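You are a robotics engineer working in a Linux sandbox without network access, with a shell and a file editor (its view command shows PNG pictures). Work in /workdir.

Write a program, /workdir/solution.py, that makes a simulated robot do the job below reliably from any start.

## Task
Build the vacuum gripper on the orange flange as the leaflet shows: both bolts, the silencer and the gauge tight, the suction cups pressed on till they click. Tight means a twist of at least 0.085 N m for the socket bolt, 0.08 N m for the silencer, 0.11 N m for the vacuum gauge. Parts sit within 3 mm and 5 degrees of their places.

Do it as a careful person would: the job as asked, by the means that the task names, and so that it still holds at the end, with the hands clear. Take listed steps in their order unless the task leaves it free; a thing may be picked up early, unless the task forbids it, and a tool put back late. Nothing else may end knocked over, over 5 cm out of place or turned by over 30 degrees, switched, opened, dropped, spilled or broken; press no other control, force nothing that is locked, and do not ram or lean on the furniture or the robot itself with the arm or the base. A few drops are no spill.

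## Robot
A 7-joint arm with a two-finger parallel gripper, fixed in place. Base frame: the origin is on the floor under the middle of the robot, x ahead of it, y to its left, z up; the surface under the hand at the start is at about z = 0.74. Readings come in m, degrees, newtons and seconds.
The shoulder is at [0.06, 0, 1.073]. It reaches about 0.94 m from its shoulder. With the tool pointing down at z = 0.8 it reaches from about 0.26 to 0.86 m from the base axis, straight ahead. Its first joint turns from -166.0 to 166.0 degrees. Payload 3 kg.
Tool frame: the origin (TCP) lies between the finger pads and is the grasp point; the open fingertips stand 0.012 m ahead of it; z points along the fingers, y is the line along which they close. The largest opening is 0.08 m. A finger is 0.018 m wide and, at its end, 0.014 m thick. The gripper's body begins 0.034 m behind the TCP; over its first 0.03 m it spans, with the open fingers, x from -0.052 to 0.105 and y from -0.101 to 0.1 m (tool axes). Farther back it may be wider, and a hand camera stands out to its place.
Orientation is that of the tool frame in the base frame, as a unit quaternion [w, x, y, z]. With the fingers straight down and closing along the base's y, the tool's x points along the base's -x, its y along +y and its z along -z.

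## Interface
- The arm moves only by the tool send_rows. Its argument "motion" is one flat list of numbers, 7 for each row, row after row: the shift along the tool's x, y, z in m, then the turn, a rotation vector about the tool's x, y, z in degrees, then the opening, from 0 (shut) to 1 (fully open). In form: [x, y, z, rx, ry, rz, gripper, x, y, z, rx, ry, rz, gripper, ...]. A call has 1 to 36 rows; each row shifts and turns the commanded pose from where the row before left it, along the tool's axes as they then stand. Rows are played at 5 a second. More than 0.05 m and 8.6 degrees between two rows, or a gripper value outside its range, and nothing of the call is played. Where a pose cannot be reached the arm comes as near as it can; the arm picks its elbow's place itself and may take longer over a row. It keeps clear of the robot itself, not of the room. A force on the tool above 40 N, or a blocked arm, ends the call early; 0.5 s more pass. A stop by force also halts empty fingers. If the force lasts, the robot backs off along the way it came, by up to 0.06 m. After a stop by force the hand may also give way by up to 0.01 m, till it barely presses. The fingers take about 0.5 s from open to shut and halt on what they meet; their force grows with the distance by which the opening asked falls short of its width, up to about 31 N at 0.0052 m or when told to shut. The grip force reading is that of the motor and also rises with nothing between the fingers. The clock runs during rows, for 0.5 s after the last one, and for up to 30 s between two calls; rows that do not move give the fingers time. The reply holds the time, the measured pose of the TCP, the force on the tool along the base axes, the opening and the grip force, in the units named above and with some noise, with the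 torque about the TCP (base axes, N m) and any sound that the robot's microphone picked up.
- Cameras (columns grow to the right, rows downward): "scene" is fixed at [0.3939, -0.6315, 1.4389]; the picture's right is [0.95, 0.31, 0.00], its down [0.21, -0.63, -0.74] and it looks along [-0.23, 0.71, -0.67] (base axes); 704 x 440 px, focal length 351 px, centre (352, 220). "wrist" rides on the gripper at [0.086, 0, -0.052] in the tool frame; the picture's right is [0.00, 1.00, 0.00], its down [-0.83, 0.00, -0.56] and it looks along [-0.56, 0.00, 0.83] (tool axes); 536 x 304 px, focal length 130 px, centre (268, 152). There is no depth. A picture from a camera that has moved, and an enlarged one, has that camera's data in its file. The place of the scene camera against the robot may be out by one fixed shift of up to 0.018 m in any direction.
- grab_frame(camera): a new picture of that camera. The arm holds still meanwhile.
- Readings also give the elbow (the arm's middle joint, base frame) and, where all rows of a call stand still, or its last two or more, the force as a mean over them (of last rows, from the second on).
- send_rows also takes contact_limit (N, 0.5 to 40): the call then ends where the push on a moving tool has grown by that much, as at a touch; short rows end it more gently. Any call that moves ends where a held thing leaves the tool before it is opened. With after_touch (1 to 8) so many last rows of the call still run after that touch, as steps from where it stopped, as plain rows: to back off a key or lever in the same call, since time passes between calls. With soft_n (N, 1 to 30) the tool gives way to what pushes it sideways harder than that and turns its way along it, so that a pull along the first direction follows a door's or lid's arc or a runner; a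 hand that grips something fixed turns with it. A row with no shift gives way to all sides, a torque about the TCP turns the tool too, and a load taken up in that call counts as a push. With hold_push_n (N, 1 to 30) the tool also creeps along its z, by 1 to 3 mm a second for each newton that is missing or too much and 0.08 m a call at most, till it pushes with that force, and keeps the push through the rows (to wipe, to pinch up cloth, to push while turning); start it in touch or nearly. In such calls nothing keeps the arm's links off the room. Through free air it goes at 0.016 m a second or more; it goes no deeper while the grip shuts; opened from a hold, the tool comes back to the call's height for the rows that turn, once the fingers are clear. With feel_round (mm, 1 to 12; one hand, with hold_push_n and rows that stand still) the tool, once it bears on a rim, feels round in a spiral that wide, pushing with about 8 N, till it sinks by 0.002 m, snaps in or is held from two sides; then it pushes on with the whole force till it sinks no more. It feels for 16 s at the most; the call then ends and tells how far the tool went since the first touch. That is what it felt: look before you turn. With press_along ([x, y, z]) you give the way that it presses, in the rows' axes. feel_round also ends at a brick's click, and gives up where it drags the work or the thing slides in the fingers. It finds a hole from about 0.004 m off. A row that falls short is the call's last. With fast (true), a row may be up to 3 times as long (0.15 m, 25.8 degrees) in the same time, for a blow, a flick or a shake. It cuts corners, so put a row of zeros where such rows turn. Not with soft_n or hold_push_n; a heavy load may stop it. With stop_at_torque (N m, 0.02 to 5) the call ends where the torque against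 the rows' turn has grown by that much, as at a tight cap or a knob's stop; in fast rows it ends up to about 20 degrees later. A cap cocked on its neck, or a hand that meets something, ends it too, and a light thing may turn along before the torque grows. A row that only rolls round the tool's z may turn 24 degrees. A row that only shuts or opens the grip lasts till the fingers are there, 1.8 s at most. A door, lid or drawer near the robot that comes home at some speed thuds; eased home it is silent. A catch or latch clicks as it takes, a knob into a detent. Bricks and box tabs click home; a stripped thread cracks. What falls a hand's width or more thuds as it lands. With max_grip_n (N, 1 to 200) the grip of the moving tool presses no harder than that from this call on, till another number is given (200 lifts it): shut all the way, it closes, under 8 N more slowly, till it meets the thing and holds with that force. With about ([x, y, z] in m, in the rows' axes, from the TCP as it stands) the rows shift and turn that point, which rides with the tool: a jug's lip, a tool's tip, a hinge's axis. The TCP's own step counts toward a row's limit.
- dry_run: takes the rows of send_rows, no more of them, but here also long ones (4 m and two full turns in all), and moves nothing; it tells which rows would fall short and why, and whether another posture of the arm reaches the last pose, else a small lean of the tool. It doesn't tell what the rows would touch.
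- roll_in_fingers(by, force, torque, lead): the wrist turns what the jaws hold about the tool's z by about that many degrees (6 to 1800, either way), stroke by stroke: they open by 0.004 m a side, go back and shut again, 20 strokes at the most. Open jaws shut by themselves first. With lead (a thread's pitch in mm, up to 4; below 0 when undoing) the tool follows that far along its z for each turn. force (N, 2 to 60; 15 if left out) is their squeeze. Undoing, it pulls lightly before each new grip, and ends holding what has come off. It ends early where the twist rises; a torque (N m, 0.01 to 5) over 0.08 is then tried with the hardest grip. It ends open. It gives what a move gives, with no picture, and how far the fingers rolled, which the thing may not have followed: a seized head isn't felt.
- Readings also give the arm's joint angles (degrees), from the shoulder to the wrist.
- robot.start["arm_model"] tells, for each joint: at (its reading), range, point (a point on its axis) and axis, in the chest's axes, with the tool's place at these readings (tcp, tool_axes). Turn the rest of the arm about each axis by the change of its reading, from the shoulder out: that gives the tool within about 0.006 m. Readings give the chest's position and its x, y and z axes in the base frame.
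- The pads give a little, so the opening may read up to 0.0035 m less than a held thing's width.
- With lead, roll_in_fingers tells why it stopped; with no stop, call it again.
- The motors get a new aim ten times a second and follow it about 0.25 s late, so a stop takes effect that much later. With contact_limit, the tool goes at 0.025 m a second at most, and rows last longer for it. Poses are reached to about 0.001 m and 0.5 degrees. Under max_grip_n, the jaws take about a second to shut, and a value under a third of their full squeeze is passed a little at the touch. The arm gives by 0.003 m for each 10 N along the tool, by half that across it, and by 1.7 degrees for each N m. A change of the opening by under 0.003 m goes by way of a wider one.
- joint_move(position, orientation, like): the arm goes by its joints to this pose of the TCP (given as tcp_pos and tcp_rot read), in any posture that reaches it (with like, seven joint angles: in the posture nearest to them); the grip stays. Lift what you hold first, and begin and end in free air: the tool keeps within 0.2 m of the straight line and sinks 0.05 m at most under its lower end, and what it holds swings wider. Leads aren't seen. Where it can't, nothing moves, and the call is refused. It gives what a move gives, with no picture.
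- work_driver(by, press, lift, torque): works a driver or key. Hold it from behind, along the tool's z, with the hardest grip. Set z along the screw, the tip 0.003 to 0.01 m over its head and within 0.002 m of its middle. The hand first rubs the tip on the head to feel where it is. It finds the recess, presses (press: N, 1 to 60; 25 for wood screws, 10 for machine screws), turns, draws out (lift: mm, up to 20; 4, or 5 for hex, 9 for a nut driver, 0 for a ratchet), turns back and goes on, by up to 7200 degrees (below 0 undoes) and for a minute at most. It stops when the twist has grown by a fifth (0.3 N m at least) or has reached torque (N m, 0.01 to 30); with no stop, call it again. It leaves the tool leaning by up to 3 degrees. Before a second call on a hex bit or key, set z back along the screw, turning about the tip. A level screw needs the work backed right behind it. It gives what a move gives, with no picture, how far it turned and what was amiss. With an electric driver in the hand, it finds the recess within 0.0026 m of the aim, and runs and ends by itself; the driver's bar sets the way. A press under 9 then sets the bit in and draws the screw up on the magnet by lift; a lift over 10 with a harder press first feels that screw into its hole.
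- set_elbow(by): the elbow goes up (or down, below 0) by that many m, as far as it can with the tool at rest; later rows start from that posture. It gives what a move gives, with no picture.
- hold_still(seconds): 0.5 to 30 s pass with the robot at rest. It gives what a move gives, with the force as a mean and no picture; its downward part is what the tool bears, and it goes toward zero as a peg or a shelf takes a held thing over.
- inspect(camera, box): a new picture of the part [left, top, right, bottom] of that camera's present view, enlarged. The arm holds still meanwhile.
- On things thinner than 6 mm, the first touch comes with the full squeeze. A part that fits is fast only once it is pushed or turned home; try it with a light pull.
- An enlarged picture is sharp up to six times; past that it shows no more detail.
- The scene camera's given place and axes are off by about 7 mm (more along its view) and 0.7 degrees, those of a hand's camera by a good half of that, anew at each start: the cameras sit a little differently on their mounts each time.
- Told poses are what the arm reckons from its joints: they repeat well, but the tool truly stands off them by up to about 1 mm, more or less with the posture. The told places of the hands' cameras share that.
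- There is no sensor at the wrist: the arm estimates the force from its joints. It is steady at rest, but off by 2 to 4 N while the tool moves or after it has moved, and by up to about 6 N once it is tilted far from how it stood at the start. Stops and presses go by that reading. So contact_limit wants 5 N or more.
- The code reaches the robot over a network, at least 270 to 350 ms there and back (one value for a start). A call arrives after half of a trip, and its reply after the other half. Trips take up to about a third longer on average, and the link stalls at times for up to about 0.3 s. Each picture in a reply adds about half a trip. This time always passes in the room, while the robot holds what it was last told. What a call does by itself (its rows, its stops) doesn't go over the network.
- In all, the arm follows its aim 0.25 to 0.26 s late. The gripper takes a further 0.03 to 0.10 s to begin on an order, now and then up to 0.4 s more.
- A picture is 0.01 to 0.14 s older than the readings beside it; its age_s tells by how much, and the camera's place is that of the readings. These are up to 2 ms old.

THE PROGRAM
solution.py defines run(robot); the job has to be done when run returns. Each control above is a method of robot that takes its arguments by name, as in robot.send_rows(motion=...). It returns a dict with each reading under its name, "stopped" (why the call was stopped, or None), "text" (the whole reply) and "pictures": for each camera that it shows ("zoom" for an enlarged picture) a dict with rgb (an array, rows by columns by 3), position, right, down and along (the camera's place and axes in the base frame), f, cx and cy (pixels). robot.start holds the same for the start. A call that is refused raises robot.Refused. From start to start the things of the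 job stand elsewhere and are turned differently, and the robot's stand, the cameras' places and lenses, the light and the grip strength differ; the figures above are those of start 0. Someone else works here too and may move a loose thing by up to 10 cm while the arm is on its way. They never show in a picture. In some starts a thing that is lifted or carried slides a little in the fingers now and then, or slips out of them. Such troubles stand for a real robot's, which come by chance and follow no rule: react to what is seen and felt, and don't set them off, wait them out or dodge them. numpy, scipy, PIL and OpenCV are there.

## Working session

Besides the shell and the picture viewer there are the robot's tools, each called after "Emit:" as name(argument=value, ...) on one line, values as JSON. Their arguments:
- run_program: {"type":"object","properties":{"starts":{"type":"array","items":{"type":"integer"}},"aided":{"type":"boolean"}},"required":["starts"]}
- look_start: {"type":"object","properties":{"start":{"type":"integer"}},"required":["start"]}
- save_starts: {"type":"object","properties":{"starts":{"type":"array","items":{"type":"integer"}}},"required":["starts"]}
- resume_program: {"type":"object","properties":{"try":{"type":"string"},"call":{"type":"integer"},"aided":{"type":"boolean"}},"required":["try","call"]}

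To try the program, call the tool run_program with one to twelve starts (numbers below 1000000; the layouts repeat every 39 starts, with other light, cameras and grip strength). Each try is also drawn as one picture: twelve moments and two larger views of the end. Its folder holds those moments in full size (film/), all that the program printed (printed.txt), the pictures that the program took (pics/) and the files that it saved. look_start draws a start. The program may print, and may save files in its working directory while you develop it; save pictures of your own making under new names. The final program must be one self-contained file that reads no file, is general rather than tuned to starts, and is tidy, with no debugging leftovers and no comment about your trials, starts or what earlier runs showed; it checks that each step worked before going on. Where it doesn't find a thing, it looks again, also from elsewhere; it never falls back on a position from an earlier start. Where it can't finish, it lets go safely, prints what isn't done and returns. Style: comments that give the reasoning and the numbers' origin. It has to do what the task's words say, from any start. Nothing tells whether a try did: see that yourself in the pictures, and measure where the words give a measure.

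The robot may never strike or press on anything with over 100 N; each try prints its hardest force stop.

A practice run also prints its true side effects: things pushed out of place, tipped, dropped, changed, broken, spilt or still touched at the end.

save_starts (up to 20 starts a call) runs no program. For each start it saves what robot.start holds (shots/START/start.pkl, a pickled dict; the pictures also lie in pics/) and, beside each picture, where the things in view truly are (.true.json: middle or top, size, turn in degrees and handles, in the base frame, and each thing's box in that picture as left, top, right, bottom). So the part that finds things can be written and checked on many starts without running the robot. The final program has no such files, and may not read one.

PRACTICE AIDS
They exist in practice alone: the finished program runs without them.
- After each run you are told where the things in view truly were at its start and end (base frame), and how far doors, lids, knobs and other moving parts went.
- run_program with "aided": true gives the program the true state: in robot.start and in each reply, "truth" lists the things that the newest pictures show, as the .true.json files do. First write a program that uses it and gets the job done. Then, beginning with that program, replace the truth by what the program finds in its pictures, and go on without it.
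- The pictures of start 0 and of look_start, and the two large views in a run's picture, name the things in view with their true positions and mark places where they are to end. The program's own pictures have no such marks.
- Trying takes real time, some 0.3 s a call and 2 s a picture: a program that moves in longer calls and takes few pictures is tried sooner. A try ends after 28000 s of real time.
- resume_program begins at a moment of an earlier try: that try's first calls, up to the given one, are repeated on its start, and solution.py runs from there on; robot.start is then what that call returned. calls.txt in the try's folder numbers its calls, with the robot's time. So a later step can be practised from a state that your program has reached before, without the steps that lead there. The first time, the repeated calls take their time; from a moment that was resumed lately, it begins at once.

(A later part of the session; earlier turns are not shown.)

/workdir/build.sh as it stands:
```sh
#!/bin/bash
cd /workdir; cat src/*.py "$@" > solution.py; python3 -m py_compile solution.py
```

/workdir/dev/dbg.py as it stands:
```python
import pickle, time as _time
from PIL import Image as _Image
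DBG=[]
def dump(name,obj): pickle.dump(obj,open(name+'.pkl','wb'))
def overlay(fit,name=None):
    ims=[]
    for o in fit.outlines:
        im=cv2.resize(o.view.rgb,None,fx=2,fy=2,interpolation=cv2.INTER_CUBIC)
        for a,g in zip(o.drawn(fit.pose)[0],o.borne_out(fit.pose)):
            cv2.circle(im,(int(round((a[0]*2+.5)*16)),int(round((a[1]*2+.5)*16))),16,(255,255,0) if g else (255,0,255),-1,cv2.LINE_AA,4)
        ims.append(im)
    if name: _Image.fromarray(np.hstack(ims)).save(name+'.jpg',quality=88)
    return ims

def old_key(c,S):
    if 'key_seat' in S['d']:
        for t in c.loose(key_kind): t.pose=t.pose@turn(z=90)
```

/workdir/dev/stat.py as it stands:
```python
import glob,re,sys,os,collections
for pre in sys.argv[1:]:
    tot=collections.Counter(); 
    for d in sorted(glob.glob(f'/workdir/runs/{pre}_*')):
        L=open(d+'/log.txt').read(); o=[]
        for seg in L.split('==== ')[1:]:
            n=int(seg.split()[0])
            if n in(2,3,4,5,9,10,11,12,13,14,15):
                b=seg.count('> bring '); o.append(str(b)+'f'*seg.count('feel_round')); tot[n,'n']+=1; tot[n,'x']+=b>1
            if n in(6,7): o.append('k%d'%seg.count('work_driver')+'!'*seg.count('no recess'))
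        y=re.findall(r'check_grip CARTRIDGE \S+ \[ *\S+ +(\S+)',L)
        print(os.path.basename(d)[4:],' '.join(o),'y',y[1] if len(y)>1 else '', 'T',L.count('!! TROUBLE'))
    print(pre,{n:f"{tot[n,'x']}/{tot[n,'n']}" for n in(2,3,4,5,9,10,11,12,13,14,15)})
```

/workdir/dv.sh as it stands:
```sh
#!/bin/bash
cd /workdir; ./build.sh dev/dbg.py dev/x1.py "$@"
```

```bash
cd /workdir && grep -n "FOOT_GRASPS" -A8 src/80_hand.py | head -60 && wc -l src/*.py
```

```text
37:FOOT_GRASPS = {bolt_kind: Grasp(5, 6, 6), cartridge_kind: Grasp(6, 12, 6), silencer_kind: Grasp(6, 26, 6),
38-               gauge_kind: Grasp(5, 9, 5), cup_kind: Grasp(5, 15, 5)}
39-# A fallen key is taken by the ends of its handle, which lets it be stood up. Failing that it is
40-# moved by its shaft or by one arm of its handle; these grasps come with the hand's yaw against the shaft.
41-KEY_BY_ENDS = Grasp(HANDLE_LEVEL, 56, 0, play=14)
42-KEY_ROUGHLY = [(Grasp(level, 5 + abs(swing) / 2, 6, rough=True), swing + back)
43-               for level in (62, 48, 30) for swing in (0, 25, -25, 50, -50) for back in (0, 180)]
44-KEY_ROUGHLY += [(Grasp(HANDLE_LEVEL, 18, 5, rough=True, at=(x, 0)), yaw) for x in (17, -17) for yaw in (90, -90)]
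45-# Near the bench the hand can lean from -44 degrees, where its camera would touch, to 56, where its back would.
--
108:        grasp = KEY_BY_ENDS if fallen_key else (FOOT_GRASPS if tilt > 160 else GRASPS)[kind]
109-        heading, all_round = azimuth(pose[:, 2]), azimuth(self.arm.shoulder - pose[:3, 3]) + np.arange(0, 360, 10)
110-
111-        def group(grasps, yaws, lean):
112-            plans = [(grasp, yaw, lean) for grasp, yaw in zip(grasps, yaws)]
113-            tips = ((7, 3), (9, 5.5), (10, 6.5)) if lies(pose) else ((7, 3), (9, 5.5)) if lean else ()
114-            return plans + [(grasp.at_the_tips(depth, aside * np.sign(lean)), yaw, lean)
115-                            for grasp, yaw, _ in plans for depth, aside in tips]
116-
--
428:        tilts = [0, *map(tilt_of, filter(lies, kind.rests)), *(92, 100, 105) * (kind in FOOT_GRASPS)]
429-        leans = [upright - np.sign(upright) * tilt for tilt in tilts if not self.grasp.rough] + [self.lean]
430-        # A place where a lying part can be righted with the next grasp is sought first.
431-        for choosy, lean in itertools.product((True, False), leans):
432-            for spot in spots if -LEAN_LIMIT < lean < STEEP[0] + 1 else ():
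433-                for swing in (0, 180, 30, -30, 150, -150, 60, -60, 90, -90, 120, -120):
434-                    tool = hand_pose((0, 0, 0), azimuth(self.arm.shoulder - spot) + swing, lean)
435-                    foot, lying = place(tool, skin), lies(tool @ self.grip)
436-                    tool = shift(*(spot - [*foot[:, :2].mean(0), foot[:, 2].min() - 1.5 * lying])) @ tool
   110 src/10_geometry.py
   179 src/20_arm.py
    88 src/30_camera.py
   174 src/40_shapes.py
   199 src/50_fit.py
   319 src/60_find.py
   231 src/70_cell.py
   458 src/80_hand.py
   488 src/90_job.py
  2246 total
```

```bash
cd /workdir && sed -i 's/gauge_kind: Grasp(5, 9, 5), cup_kind/gauge_kind: Grasp(5, 11, 5), cup_kind/' src/80_hand.py && sed -n 1,135p src/80_hand.py && cat dev/rests.py
```

```text
# ---------------------------------------------------------------- picking up and putting down

class Grasp:
    """Where the fingers take a kind.

    level: the height on its axis where they touch it, and width: how wide it is there.
    depth, aside: where that point lies on the pads, which reach 12 mm ahead of the TCP and 9 to each side.
    play: how much wider the fingers open. rough: only good for moving it to a better place.
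    at: where the fingers take it, if off its axis.
    """

    def __init__(self, level, width, depth, aside=0.0, play=10.0, rough=False, at=(0, 0)):
        self.level, self.width, self.depth, self.aside, self.opening = level, width, depth, aside, width + play
        self.rough, self.at = rough, at

    def at_the_tips(self, depth, aside):
        """The same grasp nearer the pads' edge, which keeps a leaning finger off the bench."""
        return Grasp(self.level, self.width, depth, aside, self.opening - self.width, self.rough, self.at)

    def tool(self, pose, yaw, lean):
        """The tool's pose for this grasp of a thing at `pose`."""
        return hand_pose(place(pose, (*self.at, self.level)), yaw, lean) @ shift(self.aside, 0, -self.depth)


# Levels and widths are read off the shapes above.
GRASPS = {
    disc_kind: Grasp(9, 57, 6, play=13),
    plate_kind: Grasp(20, 20, 6),  # by the boss, with the tips above the dowels; the plate itself is too wide
    bolt_kind: Grasp(29, 10, 8, aside=3.5),  # by the head, off the pads' middle so that they pass the boss
    key_kind: Grasp(HANDLE_LEVEL, 18, 0, play=28),
    cartridge_kind: Grasp(30, 12, 6),
    silencer_kind: Grasp(21, 26, 6),
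    gauge_kind: Grasp(21, 29, 7),
    cup_kind: Grasp(25, 30, -2),
}
# Small parts that stand on their heads are taken by what is then uppermost.
FOOT_GRASPS = {bolt_kind: Grasp(5, 6, 6), cartridge_kind: Grasp(6, 12, 6), silencer_kind: Grasp(6, 26, 6),
               gauge_kind: Grasp(5, 11, 5), cup_kind: Grasp(5, 15, 5)}
# A fallen key is taken by the ends of its handle, which lets it be stood up. Failing that it is
# moved by its shaft or by one arm of its handle; these grasps come with the hand's yaw against the shaft.
KEY_BY_ENDS = Grasp(HANDLE_LEVEL, 56, 0, play=14)
KEY_ROUGHLY = [(Grasp(level, 5 + abs(swing) / 2, 6, rough=True), swing + back)
               for level in (62, 48, 30) for swing in (0, 25, -25, 50, -50) for back in (0, 180)]
KEY_ROUGHLY += [(Grasp(HANDLE_LEVEL, 18, 5, rough=True, at=(x, 0)), yaw) for x in (17, -17) for yaw in (90, -90)]
# Near the bench the hand can lean from -44 degrees, where its camera would touch, to 56, where its back would.
LEANS, STEEP, LEAN_LIMIT = (0, 10, -10, 20, -20, 30, -30, 40, -40), (56, 50, 45), 44


def lean_limit(kind):
    """How far the hand may lean when it stands a thing up; the key is so tall that the bench is less in the way."""
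    return 54 if kind is key_kind else LEAN_LIMIT


def can_stand(kind, grip):
    """Whether the hand can lean far enough to stand up a part that it holds so."""
    return tilt_of(grip) > 180 - lean_limit(kind)


def upright_lean(grip):
    """How the hand leans when the part that it holds so stands upright."""
    return np.degrees(np.arctan2(grip[0, 2], -grip[2, 2]))


def is_standing_key(thing):
    return thing.kind is key_kind and tilt_of(thing.pose) < 20


def gripping(thing, grasp, yaw, lean):
    """A thing's pose once the fingers have shut on it, and the tool's."""
    pose = thing.pose
    if is_standing_key(thing):
        # A key that leans in its hole is set upright across the pads; along them the hand leans with it.
        foot = shift(*pose[:3, 3]) @ turn(z=yaw)
        slant = np.degrees(np.arcsin(foot[:3, 0] @ pose[:3, 2]))
        pose, lean = foot @ turn(y=slant) @ turn(z=azimuth(pose[:, 0]) - yaw), lean - slant
    return pose, grasp.tool(pose, yaw, lean)


def holding(grip, pose, yaw):
    """The tool's pose with a part so held at `pose`, turned about its axis to bring the hand to `yaw`."""
    if yaw is not None:
        pose = pose @ turn(z=yaw - yaw_of(pose @ invert(grip)))
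    return pose @ invert(grip)


class Handler(Cell):
    """Takes things, watches them in the fingers and puts them down."""

    def near(self, thing):
        """The bodies that may hide a thing, or show beside it, in a close-up."""
        return [other.body for other in self.others(thing)
                if other.kind is not leaflet_kind and np.linalg.norm(other.middle - thing.middle) < 200]

    def strain(self, tool):
        """A small cost that keeps the wrist mid-range, and a leaning hand in the arm's plane."""
        sideways = np.sin(np.radians(yaw_of(tool) - self.arm.bearing(tool)))
        return abs(self.arm.wrist_turn(tool) + 45) / 200 + abs(sideways * tool[2, 0]) * 2

    # -- taking

    def ways_in(self, thing):
        """Groups of (grasp, yaw, lean), the most useful first.

        A thing that is not upright is taken as nearly along its own axis as the bench allows.
        """
        kind, pose, tilt = thing.kind, thing.pose, tilt_of(thing.pose)
        fallen_key = kind is key_kind and not is_standing_key(thing)
        grasp = KEY_BY_ENDS if fallen_key else (FOOT_GRASPS if tilt > 160 else GRASPS)[kind]
        heading, all_round = azimuth(pose[:, 2]), azimuth(self.arm.shoulder - pose[:3, 3]) + np.arange(0, 360, 10)

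        def group(grasps, yaws, lean):
            plans = [(grasp, yaw, lean) for grasp, yaw in zip(grasps, yaws)]
            tips = ((7, 3), (9, 5.5), (10, 6.5)) if lies(pose) else ((7, 3), (9, 5.5)) if lean else ()
            return plans + [(grasp.at_the_tips(depth, aside * np.sign(lean)), yaw, lean)
                            for grasp, yaw, _ in plans for depth, aside in tips]

        if not lies(pose) and not fallen_key:
            yaws = azimuth(pose[:, 0]) + np.array([0, 180]) if kind is key_kind else all_round
            for lean in STEEP + LEANS if tilt > 160 else LEANS + STEEP[::-1]:
                yield group(itertools.repeat(grasp), yaws, lean)
            return
        for lean in (*STEEP, 40, -40, 30, -30, 20, -20):
            if tilt - abs(lean) < lean_limit(kind) and not (fallen_key and abs(pose[2, 0]) > 0.2):
                yield group([grasp], [heading + 180 * (lean > 0)], lean)
        if fallen_key:
            for lean in LEANS[:7]:
                yield group([grasp for grasp, _ in KEY_ROUGHLY], [heading + yaw for _, yaw in KEY_ROUGHLY], lean)
            return
        for lean in LEANS:
            yield group([grasp] * 2, [heading, heading + 180], lean)
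        # Last of all it is taken any way round, only to be moved.
        skin = thing.skin - thing.middle
        widths = [2 * np.abs(skin @ hand_pose((0, 0, 0), yaw)[:3, 1]).max() for yaw in all_round]
        for lean in LEANS:
            yield group([Grasp(kind.middle[2], width, 5, play=7, rough=True) for width in widths], all_round, lean)
exec(open('/workdir/dev/sim.py').read().split("if __name__")[0])
import random
cases=[(bolt_kind,4),(cartridge_kind,9),(silencer_kind,10),(gauge_kind,11),(cup_kind,15)]
run=sys.argv[1]; names=sys.argv[2].split(',') if len(sys.argv)>2 else None
spots=[eval(s) for s in sys.argv[3:]] or [(-61,769),(-100,560),(0,480)]
for kind,step in cases:
    if names and not any(n in kind.name for n in names): continue
    for rest in kind.rests:
        for xy in spots:
            c=load(run,step if step<15 else 11); 
            if step==15:
                for t in c.loose(cup_kind)[1:]: c.things.remove(t)
            elif kind is bolt_kind: c.things.remove(c.loose(kind)[1])
            t=c.loose(kind)[0]; t.pose=shift(*xy,BENCH)@turn(z=random.uniform(0,360))@rest
            trail=fake(c); t0=time.time(); name,f,given=list(c.steps())[step]
            try: f(*given)
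            except Trouble as e: trail.append(f'FAIL {e}')
            print(kind.name,f'{tilt_of(rest):.0f}',xy,' '.join(trail),f'{time.time()-t0:.0f}s',flush=True)
```

```bash
cd /workdir && ./dv.sh && time python3 dev/rests.py 050_start122 gauge,silencer,bolt,cup,cartridge 2>&1 | tail -60
```

```text
socket bolt 0 (-61, 769) bolt 0s
socket bolt 0 (-100, 560) bolt 0s
socket bolt 0 (0, 480) bolt 0s
socket bolt 180 (-61, 769) bolt^180/56 >100 bolt^86/50 >0 bolt 5s
socket bolt 180 (-100, 560) bolt^180/56 >100 bolt^86/50 >0 bolt 5s
socket bolt 180 (0, 480) bolt^180/56 >100 bolt^86/50 >0 bolt 5s
socket bolt 86 (-61, 769) bolt^86R >86 bolt^86/50 >0 bolt 3s
socket bolt 86 (-100, 560) bolt^86 >86 bolt^86/50 >0 bolt 2s
socket bolt 86 (0, 480) bolt^86/50 >0 bolt 1s
ejector cartridge 0 (-61, 769) cart 1s
ejector cartridge 0 (-100, 560) cart 0s
ejector cartridge 0 (0, 480) cart 0s
ejector cartridge 180 (-61, 769) cart^180/56 >100 cart^90/50 7s
ejector cartridge 180 (-100, 560) cart^180/56 >100 cart^90/50 6s
ejector cartridge 180 (0, 480) cart^180/56 >100 cart^90/50 6s
ejector cartridge 90 (-61, 769) cart^90/-10 >90 cart^90/50 5s
ejector cartridge 90 (-100, 560) cart^90 >90 cart^90/50 5s
ejector cartridge 90 (0, 480) cart^90R >90 cart^90/50 6s
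silencer 0 (-61, 769) sile 0s
silencer 0 (-100, 560) sile 0s
silencer 0 (0, 480) sile 0s
silencer 90 (-61, 769) sile^90R >90 sile^90/56 5s
silencer 90 (-100, 560) sile^90 >90 sile^90/56 4s
silencer 90 (0, 480) sile^90R >90 sile^90/56 5s
vacuum gauge 0 (-61, 769) gaug 0s
vacuum gauge 0 (-100, 560) gaug 0s
vacuum gauge 0 (0, 480) gaug 0s
vacuum gauge 180 (-61, 769) gaug^180/56 >90 gaug^90/56 7s
vacuum gauge 180 (-100, 560) gaug^180/56 >90 gaug^90/56 7s
vacuum gauge 180 (0, 480) gaug^180/56 >90 gaug^90/56 7s
vacuum gauge 90 (-61, 769) gaug^90 >90 gaug^90/56 5s
vacuum gauge 90 (-100, 560) gaug^90 >90 gaug^90/56 4s
vacuum gauge 90 (0, 480) gaug^90R >90 gaug^90/56 5s
vacuum gauge 55 (-61, 769) gaug^55/45 2s
vacuum gauge 55 (-100, 560) gaug^55/-20 7s
vacuum gauge 55 (0, 480) gaug^55/30 4s
suction cup 0 (-61, 769) cup 0s
suction cup 0 (-100, 560) cup 0s
suction cup 0 (0, 480) cup 0s
suction cup 180 (-61, 769) cup^180/56 >92 cup^79/56 2s
suction cup 180 (-100, 560) cup^180/56 >92 cup^79/56 2s
suction cup 180 (0, 480) cup^180/56 >92 cup^79/56 2s
suction cup 79 (-61, 769) cup^79 >79 cup^79/50 3s
suction cup 79 (-100, 560) cup^79/50 1s
suction cup 79 (0, 480) cup^79 >79 cup^79/50 3s
suction cup 67 (-61, 769) cup^67 >79 cup^79/50 8s
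suction cup 67 (-100, 560) cup^67 >79 cup^79/50 7s
suction cup 67 (0, 480) cup^67 >79 cup^79/50 7s
real	2m39.361s
user	2m39.405s
sys	0m0.104s
```

Emit:
run_program(starts=[122,143,144,145,146,147,148,149,150,151,152,153])

```text
start 122: the program ran to its end; ended at 1278 s after 571 calls; force stops 0; side effects: none; picture: runs/051_start122/film.png
truly, at the start (base frame, m): adapter disc middle [0.001, 0.597, 0.747], turned 80.0 degrees; gripper plate middle [-0.115, 0.601, 0.764], turned 86.0 degrees; ejector cartridge middle [0.223, 0.662, 0.758], turned -48.0 degrees; silencer middle [0.174, 0.566, 0.753], turned -3.0 degrees; vacuum gauge middle [0.032, 0.765, 0.753], turned 114.0 degrees; suction cup middle [0.182, 0.667, 0.761], turned 176.0 degrees; suction cup middle [0.027, 0.654, 0.753], turned -77.0 degrees; suction cup middle [0.088, 0.722, 0.753], turned -155.0 degrees; suction cup middle [0.144, 0.5, 0.753], turned -46.0 degrees
truly, at the end (base frame, m): gripper plate middle [0.135, 0.635, 0.827], turned 0.0 degrees; socket bolt middle [0.116, 0.635, 0.801], turned 14.0 degrees; socket bolt middle [0.154, 0.635, 0.801], turned -84.0 degrees; silencer middle [0.135, 0.635, 0.837], turned 38.0 degrees; vacuum gauge middle [0.18, 0.635, 0.85], turned 147.0 degrees; suction cup middle [0.065, 0.664, 0.857], turned -130.0 degrees; suction cup middle [0.065, 0.608, 0.857], turned 180.0 degrees; suction cup middle [0.205, 0.662, 0.857], turned 17.0 degrees; suction cup middle [0.205, 0.606, 0.857], turned -46.0 degrees; gauge stand middle [0.01, 0.71, 0.745], turned 0.0 degrees; hex key middle [0.371, 0.682, 0.793], turned -34.0 degrees; peg board middle [0.335, 0.58, 0.747], turned 0.0 degrees; leaflet middle [0.091, 0.928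, 0.873], turned 4.0 degrees; drilled block middle [0.333, 0.708, 0.751], turned -34.0 degrees
The gripper is built.

start 143: the program ran to its end; ended at 1122 s after 523 calls; force stops 0; side effects: none; picture: runs/051_start143/film.png
truly, at the start (base frame, m): adapter disc middle [0.43, 0.408, 0.747], turned -153.0 degrees; gripper plate middle [0.363, 0.603, 0.764], turned -118.0 degrees; ejector cartridge middle [0.719, 0.343, 0.758], turned -98.0 degrees; silencer middle [0.663, 0.528, 0.753], turned -172.0 degrees; vacuum gauge middle [0.473, 0.485, 0.753], turned -157.0 degrees; suction cup middle [0.772, 0.263, 0.753], turned -124.0 degrees; suction cup middle [0.673, 0.149, 0.753], turned 169.0 degrees; suction cup middle [0.5, 0.353, 0.753], turned 45.0 degrees; suction cup middle [0.561, 0.286, 0.753], turned 128.0 degrees
truly, at the end (base frame, m): gripper plate middle [0.545, 0.495, 0.827], turned -45.0 degrees; socket bolt middle [0.558, 0.482, 0.801], turned 175.0 degrees; socket bolt middle [0.531, 0.509, 0.801], turned -18.0 degrees; silencer middle [0.545, 0.495, 0.837], turned 46.0 degrees; vacuum gauge middle [0.576, 0.463, 0.85], turned 54.0 degrees; suction cup middle [0.515, 0.565, 0.857], turned -91.0 degrees; suction cup middle [0.475, 0.525, 0.857], turned -149.0 degrees; suction cup middle [0.614, 0.465, 0.857], turned -9.0 degrees; suction cup middle [0.574, 0.426, 0.857], turned 134.0 degrees; gauge stand middle [0.509, 0.636, 0.745], turned -45.0 degrees; drilled block middle [0.655, 0.416, 0.751], turned -54.0 degrees; peg board middle [0.647, 0.315, 0.747], turned -45.0 degrees; leaflet middle [0.758, 0.723, 0.873], turned -27.0 degrees
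The gripper is built.

start 144: the program ran to its end; ended at 1227 s after 556 calls; force stops 0; side effects: none; picture: runs/051_start144/film.png
truly, at the start (base frame, m): adapter disc middle [0.261, 0.599, 0.747], turned 27.0 degrees; gripper plate middle [0.3, 0.766, 0.764], turned 85.0 degrees; ejector cartridge middle [0.364, 0.455, 0.758], turned -71.0 degrees; socket bolt middle [0.63, 0.613, 0.756], turned 134.0 degrees; socket bolt middle [0.513, 0.344, 0.756], turned -144.0 degrees; silencer middle [0.378, 0.534, 0.753], turned 10.0 degrees; vacuum gauge middle [0.415, 0.595, 0.753], turned -64.0 degrees; suction cup middle [0.43, 0.491, 0.753], turned -49.0 degrees; suction cup middle [0.586, 0.592, 0.753], turned -156.0 degrees; suction cup middle [0.472, 0.398, 0.753], turned 10.0 degrees; suction cup middle [0.593, 0.275, 0.753], turned 156.0 degrees; peg board middle [0.612, 0.35, 0.747], turned -45.0 degrees; hex key middle [0.765, 0.419, 0.793], turned -24.0 degrees
truly, at the end (base frame, m): gripper plate middle [0.509, 0.53, 0.827], turned -45.0 degrees; silencer middle [0.509, 0.53, 0.837], turned -55.0 degrees; vacuum gauge middle [0.541, 0.498, 0.85], turned -103.0 degrees; suction cup middle [0.479, 0.6, 0.857], turned 133.0 degrees; suction cup middle [0.578, 0.5, 0.857], turned 15.0 degrees; suction cup middle [0.538, 0.461, 0.857], turned 16.0 degrees; suction cup middle [0.44, 0.56, 0.857], turned -172.0 degrees; leaflet middle [0.766, 0.686, 0.873], turned -39.0 degrees; gauge stand middle [0.474, 0.672, 0.745], turned -45.0 degrees; hex key middle [0.764, 0.417, 0.793], turned -25.0 degrees; drilled block middle [0.717, 0.437, 0.751], turned -23.0 degrees; peg board middle [0.612, 0.35, 0.747], turned -45.0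 degrees
The gripper is built.

start 145: the program ran to its end; ended at 1209 s after 537 calls; force stops 0; side effects: none; picture: runs/051_start145/film.png
truly, at the start (base frame, m): adapter disc middle [0.611, 0.561, 0.747], turned 169.0 degrees; gripper plate middle [0.361, 0.699, 0.764], turned -133.0 degrees; ejector cartridge middle [0.493, 0.582, 0.758], turned -1.0 degrees; socket bolt middle [0.489, 0.719, 0.756], turned 33.0 degrees; silencer middle [0.378, 0.494, 0.753], turned 127.0 degrees; vacuum gauge middle [0.688, 0.509, 0.753], turned 96.0 degrees; suction cup middle [0.551, 0.43, 0.761], turned -87.0 degrees; suction cup middle [0.514, 0.372, 0.753], turned -8.0 degrees; suction cup middle [0.433, 0.393, 0.753], turned -50.0 degrees; suction cup middle [0.824, 0.277, 0.753], turned 20.0 degrees
truly, at the end (base frame, m): gripper plate middle [0.544, 0.495, 0.827], turned -45.0 degrees; socket bolt middle [0.531, 0.509, 0.801], turned 62.0 degrees; socket bolt middle [0.558, 0.482, 0.801], turned 138.0 degrees; silencer middle [0.544, 0.495, 0.837], turned 139.0 degrees; vacuum gauge middle [0.576, 0.463, 0.85], turned -18.0 degrees; suction cup middle [0.475, 0.524, 0.857], turned -124.0 degrees; suction cup middle [0.614, 0.465, 0.857], turned -52.0 degrees; suction cup middle [0.574, 0.426, 0.857], turned -53.0 degrees; suction cup middle [0.515, 0.564, 0.857], turned -159.0 degrees; gauge stand middle [0.509, 0.636, 0.745], turned -45.0 degrees; leaflet middle [0.654, 0.749, 0.873], turned -45.0 degrees; peg board middle [0.647, 0.315, 0.747], turned -45.0 degrees; drilled block middle [0.728, 0.354, 0.751], turned -36.0 degrees
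The gripper is built.

start 146: the program ran to its end; ended at 1201 s after 589 calls; force stops 0; side effects: none; picture: runs/051_start146/film.png
truly, at the start (base frame, m): adapter disc middle [0.488, 0.333, 0.747], turned -130.0 degrees; gripper plate middle [0.378, 0.485, 0.764], turned 78.0 degrees; ejector cartridge middle [0.644, 0.164, 0.758], turned -121.0 degrees; socket bolt middle [0.676, 0.469, 0.756], turned 30.0 degrees; silencer middle [0.714, 0.314, 0.753], turned -14.0 degrees; vacuum gauge middle [0.708, 0.416, 0.753], turned 56.0 degrees; suction cup middle [0.517, 0.538, 0.753], turned 134.0 degrees; suction cup middle [0.635, 0.453, 0.753], turned -123.0 degrees; suction cup middle [0.765, 0.217, 0.753], turned -163.0 degrees; suction cup middle [0.564, 0.195, 0.753], turned 70.0 degrees
truly, at the end (base frame, m): gripper plate middle [0.615, 0.354, 0.827], turned -45.0 degrees; silencer middle [0.615, 0.354, 0.837], turned 65.0 degrees; vacuum gauge middle [0.647, 0.322, 0.85], turned -26.0 degrees; suction cup middle [0.585, 0.423, 0.857], turned 129.0 degrees; suction cup middle [0.685, 0.325, 0.857], turned -141.0 degrees; suction cup middle [0.546, 0.383, 0.857], turned -173.0 degrees; suction cup middle [0.645, 0.285, 0.857], turned 79.0 degrees; leaflet middle [0.88, 0.506, 0.873], turned -45.0 degrees; gauge stand middle [0.58, 0.495, 0.745], turned -45.0 degrees; hex key middle [0.867, 0.235, 0.793], turned -39.0 degrees; drilled block middle [0.827, 0.266, 0.751], turned -37.0 degrees; peg board middle [0.718, 0.173, 0.747], turned -45.0 degrees
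The gripper is built.

start 147: the program ran to its end; ended at 1179 s after 510 calls; force stops 0; side effects: none; picture: runs/051_start147/film.png
truly, at the start (base frame, m): adapter disc middle [0.343, 0.508, 0.747], turned -86.0 degrees; gripper plate middle [0.238, 0.652, 0.764], turned -33.0 degrees; ejector cartridge middle [0.551, 0.59, 0.758], turned -117.0 degrees; silencer middle [0.587, 0.2, 0.753], turned -12.0 degrees; vacuum gauge middle [0.393, 0.458, 0.753], turned -138.0 degrees; suction cup middle [0.679, 0.344, 0.753], turned 131.0 degrees; suction cup middle [0.644, 0.5, 0.753], turned 5.0 degrees; suction cup middle [0.477, 0.505, 0.761], turned -147.0 degrees; suction cup middle [0.723, 0.496, 0.753], turned -124.0 degrees; hex key middle [0.643, 0.398, 0.793], turned -34.0 degrees; peg board middle [0.541, 0.35, 0.747], turned -45.0 degrees; drilled block middle [0.602, 0.425, 0.751], turned -34.0 degrees; gauge stand middle [0.403, 0.672, 0.745], turned -45.0 degrees
truly, at the end (base frame, m): gripper plate middle [0.439, 0.53, 0.827], turned -45.0 degrees; socket bolt middle [0.425, 0.544, 0.801], turned 20.0 degrees; silencer middle [0.439, 0.53, 0.837], turned 27.0 degrees; vacuum gauge middle [0.47, 0.499, 0.85], turned -73.0 degrees; suction cup middle [0.369, 0.56, 0.857], turned -153.0 degrees; suction cup middle [0.508, 0.501, 0.857], turned -16.0 degrees; suction cup middle [0.468, 0.461, 0.857], turned 155.0 degrees; suction cup middle [0.409, 0.6, 0.857], turned 79.0 degrees; gauge stand middle [0.403, 0.672, 0.745], turned -45.0 degrees; leaflet middle [0.606, 0.779, 0.873], turned -56.0 degrees; drilled block middle [0.601, 0.425, 0.751], turned -34.0 degrees; hex key middle [0.646, 0.396, 0.793], turned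 -34.0 degrees; peg board middle [0.541, 0.35, 0.747], turned -45.0 degrees
The gripper is built.

start 148: the program ran to its end; ended at 1125 s after 492 calls; force stops 0; side effects: none; picture: runs/051_start148/film.png
truly, at the start (base frame, m): adapter disc middle [0.587, 0.091, 0.747], turned -9.0 degrees; gripper plate middle [0.785, 0.191, 0.764], turned 15.0 degrees; ejector cartridge middle [0.855, -0.034, 0.758], turned -117.0 degrees; socket bolt middle [0.582, -0.051, 0.756], turned 96.0 degrees; silencer middle [0.58, -0.304, 0.753], turned 149.0 degrees; vacuum gauge middle [0.62, 0.165, 0.753], turned 169.0 degrees; suction cup middle [0.551, -0.103, 0.753], turned 35.0 degrees; suction cup middle [0.576, -0.237, 0.753], turned 157.0 degrees; suction cup middle [0.744, 0.092, 0.753], turned -81.0 degrees; suction cup middle [0.887, -0.231, 0.753], turned -53.0 degrees; gauge stand middle [0.81, 0.09, 0.745], turned -90.0 degrees
truly, at the end (base frame, m): gripper plate middle [0.735, -0.035, 0.827], turned -90.0 degrees; socket bolt middle [0.735, -0.054, 0.801], turned 139.0 degrees; socket bolt middle [0.735, -0.016, 0.801], turned -53.0 degrees; silencer middle [0.735, -0.035, 0.837], turned 180.0 degrees; vacuum gauge middle [0.735, -0.08, 0.85], turned 177.0 degrees; suction cup middle [0.707, -0.105, 0.857], turned 42.0 degrees; suction cup middle [0.707, 0.035, 0.857], turned -167.0 degrees; suction cup middle [0.763, -0.105, 0.857], turned -174.0 degrees; suction cup middle [0.763, 0.035, 0.857], turned 144.0 degrees; gauge stand middle [0.81, 0.09, 0.745], turned -90.0 degrees; hex key middle [0.764, -0.259, 0.793], turned -96.0 degrees; drilled block middle [0.769, -0.21, 0.751], turned -95.0 degrees; peg board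 middle [0.68, -0.235, 0.747], turned -90.0 degrees; leaflet middle [1.046, -0.104, 0.873], turned -89.0 degrees
The gripper is built.

start 149: the program ran to its end; ended at 1282 s after 600 calls; force stops 0; side effects: none; picture: runs/051_start149/film.png
truly, at the start (base frame, m): adapter disc middle [0.547, 0.086, 0.747], turned -157.0 degrees; gripper plate middle [0.681, 0.192, 0.764], turned -59.0 degrees; ejector cartridge middle [0.738, -0.2, 0.758], turned 142.0 degrees; silencer middle [0.813, -0.188, 0.753], turned -78.0 degrees; vacuum gauge middle [0.578, -0.143, 0.753], turned -144.0 degrees; suction cup middle [0.53, -0.059, 0.753], turned 44.0 degrees; suction cup middle [0.698, -0.136, 0.761], turned -53.0 degrees; suction cup middle [0.549, -0.224, 0.753], turned -89.0 degrees; suction cup middle [0.649, 0.018, 0.753], turned -160.0 degrees; peg board middle [0.63, -0.285, 0.747], turned -90.0 degrees
truly, at the end (base frame, m): gripper plate middle [0.685, -0.085, 0.827], turned -90.0 degrees; socket bolt middle [0.685, -0.066, 0.801], turned -95.0 degrees; silencer middle [0.685, -0.085, 0.837], turned -69.0 degrees; vacuum gauge middle [0.685, -0.13, 0.85], turned -94.0 degrees; suction cup middle [0.657, -0.155, 0.857], turned 41.0 degrees; suction cup middle [0.714, -0.015, 0.857], turned -157.0 degrees; suction cup middle [0.713, -0.155, 0.857], turned -114.0 degrees; suction cup middle [0.658, -0.015, 0.857], turned 174.0 degrees; gauge stand middle [0.76, 0.04, 0.745], turned -90.0 degrees; peg board middle [0.63, -0.285, 0.747], turned -90.0 degrees; drilled block middle [0.733, -0.297, 0.751], turned -79.0 degrees; hex key middle [0.743, -0.346, 0.793], turned -79.0 degrees; leaflet middle [0.972, -0.127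, 0.873], turned -88.0 degrees
the gripper plate: the suction cup has been moved
The gripper is built.

start 150: the program ran to its end; ended at 1366 s after 643 calls; force stops 0; side effects: none; picture: runs/051_start150/film.png
truly, at the start (base frame, m): adapter disc middle [0.846, 0.024, 0.747], turned 111.0 degrees; gripper plate middle [0.657, 0.145, 0.764], turned -69.0 degrees; ejector cartridge middle [0.519, -0.083, 0.758], turned 154.0 degrees; silencer middle [0.808, -0.14, 0.753], turned 166.0 degrees; vacuum gauge middle [0.855, -0.074, 0.753], turned -143.0 degrees; suction cup middle [0.525, -0.32, 0.753], turned 137.0 degrees; suction cup middle [0.759, -0.019, 0.753], turned -87.0 degrees; suction cup middle [0.635, -0.184, 0.761], turned -10.0 degrees; suction cup middle [0.793, -0.08, 0.753], turned 24.0 degrees; peg board middle [0.627, -0.256, 0.747], turned -86.0 degrees; hex key middle [0.714, -0.353, 0.793], turned -83.0 degrees; drilled block middle [0.708, -0.303, 0.751], turned -83.0 degrees
truly, at the end (base frame, m): gripper plate middle [0.685, -0.085, 0.827], turned -90.0 degrees; socket bolt middle [0.685, -0.104, 0.801], turned 124.0 degrees; socket bolt middle [0.685, -0.066, 0.801], turned -10.0 degrees; silencer middle [0.685, -0.085, 0.837], turned 171.0 degrees; vacuum gauge middle [0.685, -0.13, 0.85], turned 113.0 degrees; suction cup middle [0.713, -0.015, 0.857], turned 176.0 degrees; suction cup middle [0.657, -0.155, 0.857], turned -110.0 degrees; suction cup middle [0.657, -0.015, 0.857], turned -34.0 degrees; suction cup middle [0.713, -0.155, 0.857], turned -151.0 degrees; gauge stand middle [0.76, 0.04, 0.745], turned -90.0 degrees; peg board middle [0.628, -0.257, 0.747], turned -87.0 degrees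; drilled block middle [0.708, -0.303, 0.751], turned -83.0 degrees; hex key middle [0.714, -0.353, 0.793], turned -84.0 degrees; leaflet middle [1.009, -0.104, 0.873], turned -88.0 degrees
the adapter disc: the adapter disc is not where it was seen
the adapter disc: the adapter disc is not in the fingers as it should be
putting in bolt 2: the arm did not get where it was sent (stopped in row 17: the held thing left the tool; the commanded pose is now the measured one)
The gripper is built.

start 151: the program ran to its end; ended at 1077 s after 469 calls; force stops 0; side effects: none; picture: runs/051_start151/film.png
truly, at the start (base frame, m): adapter disc middle [0.282, 0.411, 0.747], turned -139.0 degrees; gripper plate middle [0.383, 0.703, 0.764], turned 86.0 degrees; ejector cartridge middle [0.476, 0.184, 0.758], turned -115.0 degrees; silencer middle [0.3, 0.158, 0.753], turned 173.0 degrees; vacuum gauge middle [0.571, 0.333, 0.753], turned -153.0 degrees; suction cup middle [0.277, 0.302, 0.753], turned 166.0 degrees; suction cup middle [0.563, 0.542, 0.753], turned -136.0 degrees; suction cup middle [0.352, 0.535, 0.753], turned 80.0 degrees; suction cup middle [0.548, 0.419, 0.753], turned 107.0 degrees; hex key middle [0.451, 0.227, 0.793], turned -94.0 degrees; drilled block middle [0.455, 0.277, 0.751], turned -94.0 degrees; peg board middle [0.38, 0.265, 0.747], turned -90.0 degrees
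truly, at the end (base frame, m): gripper plate middle [0.435, 0.465, 0.827], turned -90.0 degrees; socket bolt middle [0.435, 0.446, 0.801], turned 97.0 degrees; socket bolt middle [0.435, 0.484, 0.801], turned -113.0 degrees; silencer middle [0.435, 0.465, 0.837], turned -165.0 degrees; vacuum gauge middle [0.435, 0.42, 0.85], turned -141.0 degrees; suction cup middle [0.407, 0.535, 0.857], turned -168.0 degrees; suction cup middle [0.463, 0.535, 0.857], turned -104.0 degrees; suction cup middle [0.408, 0.395, 0.857], turned -31.0 degrees; suction cup middle [0.464, 0.395, 0.857], turned 71.0 degrees; gauge stand middle [0.51, 0.59, 0.745], turned -90.0 degrees; hex key middle [0.452, 0.228, 0.793], turned -95.0 degrees; drilled block middle [0.454, 0.276, 0.751], turned -95.0 degrees; peg board middle [0.38, 0.265, 0.747], turned -90.0 degrees; leaflet middle [0.759, 0.487, 0.873], turned -99.0 degrees
The gripper is built.

start 152: the program ran to its end; ended at 2043 s after 1095 calls; force stops 0; side effects: none; picture: runs/051_start152/film.png
truly, at the start (base frame, m): adapter disc middle [0.561, 0.431, 0.747], turned 73.0 degrees; gripper plate middle [0.405, 0.552, 0.764], turned 150.0 degrees; ejector cartridge middle [0.833, 0.158, 0.758], turned -51.0 degrees; silencer middle [0.719, 0.186, 0.753], turned -141.0 degrees; vacuum gauge middle [0.546, 0.583, 0.753], turned 46.0 degrees; suction cup middle [0.691, 0.576, 0.753], turned 101.0 degrees; suction cup middle [0.579, 0.3, 0.753], turned 30.0 degrees; suction cup middle [0.712, 0.512, 0.753], turned -136.0 degrees; suction cup middle [0.662, 0.28, 0.753], turned 121.0 degrees
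truly, at the end (base frame, m): gripper plate middle [0.651, 0.46, 0.827], turned -45.0 degrees; socket bolt middle [0.637, 0.473, 0.801], turned -154.0 degrees; silencer middle [0.651, 0.46, 0.837], turned -151.0 degrees; vacuum gauge middle [0.683, 0.428, 0.85], turned 80.0 degrees; suction cup middle [0.621, 0.529, 0.857], turned -73.0 degrees; suction cup middle [0.68, 0.39, 0.857], turned 65.0 degrees; suction cup middle [0.72, 0.43, 0.857], turned 156.0 degrees; suction cup middle [0.582, 0.489, 0.857], turned 106.0 degrees; hex key middle [0.861, 0.332, 0.793], turned -31.0 degrees; gauge stand middle [0.615, 0.601, 0.745], turned -45.0 degrees; drilled block middle [0.818, 0.357, 0.751], turned -28.0 degrees; peg board middle [0.754, 0.278, 0.747], turned -49.0 degrees; leaflet middle [0.819, 0.741, 0.873], turned -59.0 degrees
the gripper plate: the socket bolt has been moved
the gripper plate: the socket bolt has been moved
putting in bolt 1: the socket bolt is no longer where it was seen
tightening bolt 2: the arm did not get where it was sent (it fell short)
The gripper is built.

start 153: the program ran to its end; ended at 1109 s after 509 calls; force stops 0; side effects: none; picture: runs/051_start153/film.png
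truly, at the start (base frame, m): adapter disc middle [0.306, 0.382, 0.747], turned 56.0 degrees; gripper plate middle [0.202, 0.609, 0.764], turned -3.0 degrees; ejector cartridge middle [0.565, 0.538, 0.758], turned 146.0 degrees; silencer middle [0.395, 0.386, 0.753], turned -117.0 degrees; vacuum gauge middle [0.437, 0.546, 0.753], turned -153.0 degrees; suction cup middle [0.609, 0.499, 0.753], turned -160.0 degrees; suction cup middle [0.428, 0.268, 0.753], turned 115.0 degrees; suction cup middle [0.665, 0.413, 0.753], turned -39.0 degrees; suction cup middle [0.548, 0.267, 0.761], turned -168.0 degrees; hex key middle [0.6, 0.339, 0.793], turned -57.0 degrees; peg board middle [0.52, 0.281, 0.747], turned -48.0 degrees; drilled block middle [0.572, 0.381, 0.751], turned -57.0 degrees; gauge stand middle [0.403, 0.601, 0.745], turned -45.0 degrees
truly, at the end (base frame, m): gripper plate middle [0.438, 0.46, 0.827], turned -45.0 degrees; socket bolt middle [0.425, 0.473, 0.801], turned 131.0 degrees; socket bolt middle [0.452, 0.446, 0.801], turned -10.0 degrees; silencer middle [0.438, 0.46, 0.837], turned -81.0 degrees; vacuum gauge middle [0.47, 0.428, 0.85], turned 167.0 degrees; suction cup middle [0.507, 0.43, 0.857], turned 159.0 degrees; suction cup middle [0.468, 0.39, 0.857], turned 128.0 degrees; suction cup middle [0.409, 0.529, 0.857], turned -24.0 degrees; suction cup middle [0.369, 0.489, 0.857], turned -127.0 degrees; gauge stand middle [0.403, 0.601, 0.745], turned -45.0 degrees; drilled block middle [0.572, 0.381, 0.751], turned -57.0 degrees; peg board middle [0.517, 0.283, 0.747], turned -48.0 degrees; leaflet middle [0.603, 0.747, 0.873], turned -52.0 degrees
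The gripper is built.
```

```bash
cd /workdir && python3 dev/stat.py 051 2>&1 | tail -40; ls runs/051_start152 | head -30
```

```text
start122 1 1 1 1 k4 k4 1 1 1 1 1 1 1 y 0.2 T 0
start143 1 1 1 1 k4 k4 1 1 1 1 1 1 1 y 0. T 0
start144 1 1 1 1 k3 k4 1 1 1 1 1 1 1 y 0.5 T 0
start145 1 2f 1 1 k4 k3 1 1 1 1 1 1 1 y -0.1 T 0
start146 1 1 1 1 k4 k4 1 1 1 1 1 1 1 y 0.3 T 0
start147 1 1 1 1 k4 k3 1 1 1 1 1 1 1 y 0.2 T 0
start148 1 1 1 1 k3 k4 1 1 1 1 1 1 1 y -0.1 T 0
start149 1 1 1 1 k4 k4 1 1 1 1 1 1 1 y 0.5 T 1
start150 1 1 1 2 k3 k4 1 1 1 1 1 1 1 y -0.1 T 6
start151 1 1 1 1 k4 k4 1 1 1 1 1 1 1 y -0.3 T 0
start152 1 1 1 1 k4 k4 1 1 1 1 1 1 1 y -0.2 T 4
start153 1 1 1 1 k4 k3 1 1 1 1 1 1 1 y -0.1 T 0
051 {2: '0/12', 3: '1/12', 4: '0/12', 5: '1/12', 9: '0/12', 10: '0/12', 11: '0/12', 12: '0/12', 13: '0/12', 14: '0/12', 15: '0/12'}
calls.txt
film
film.png
log.txt
o001_survey.jpg
o002_fit_resting.jpg
o003_fit_resting.jpg
o004_fit_resting.jpg
o005_fit_resting.jpg
o006_fit_resting.jpg
o007_fit_resting.jpg
o008_check_grip.jpg
o009_check_grip.jpg
o010_check_grip.jpg
o011_bring.jpg
o012_check_grip.jpg
o013_check_grip.jpg
o014_bring.jpg
o015_check_grip.jpg
o016_check_grip.jpg
o017_height_over.jpg
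o018_height_over.jpg
o019_height_over.jpg
o020_fit_resting.jpg
o021_fit_resting.jpg
o022_fit_resting.jpg
o023_fit_resting.jpg
o024_check_grip.jpg
o025_fit_resting.jpg
o026_fit_resting.jpg
```

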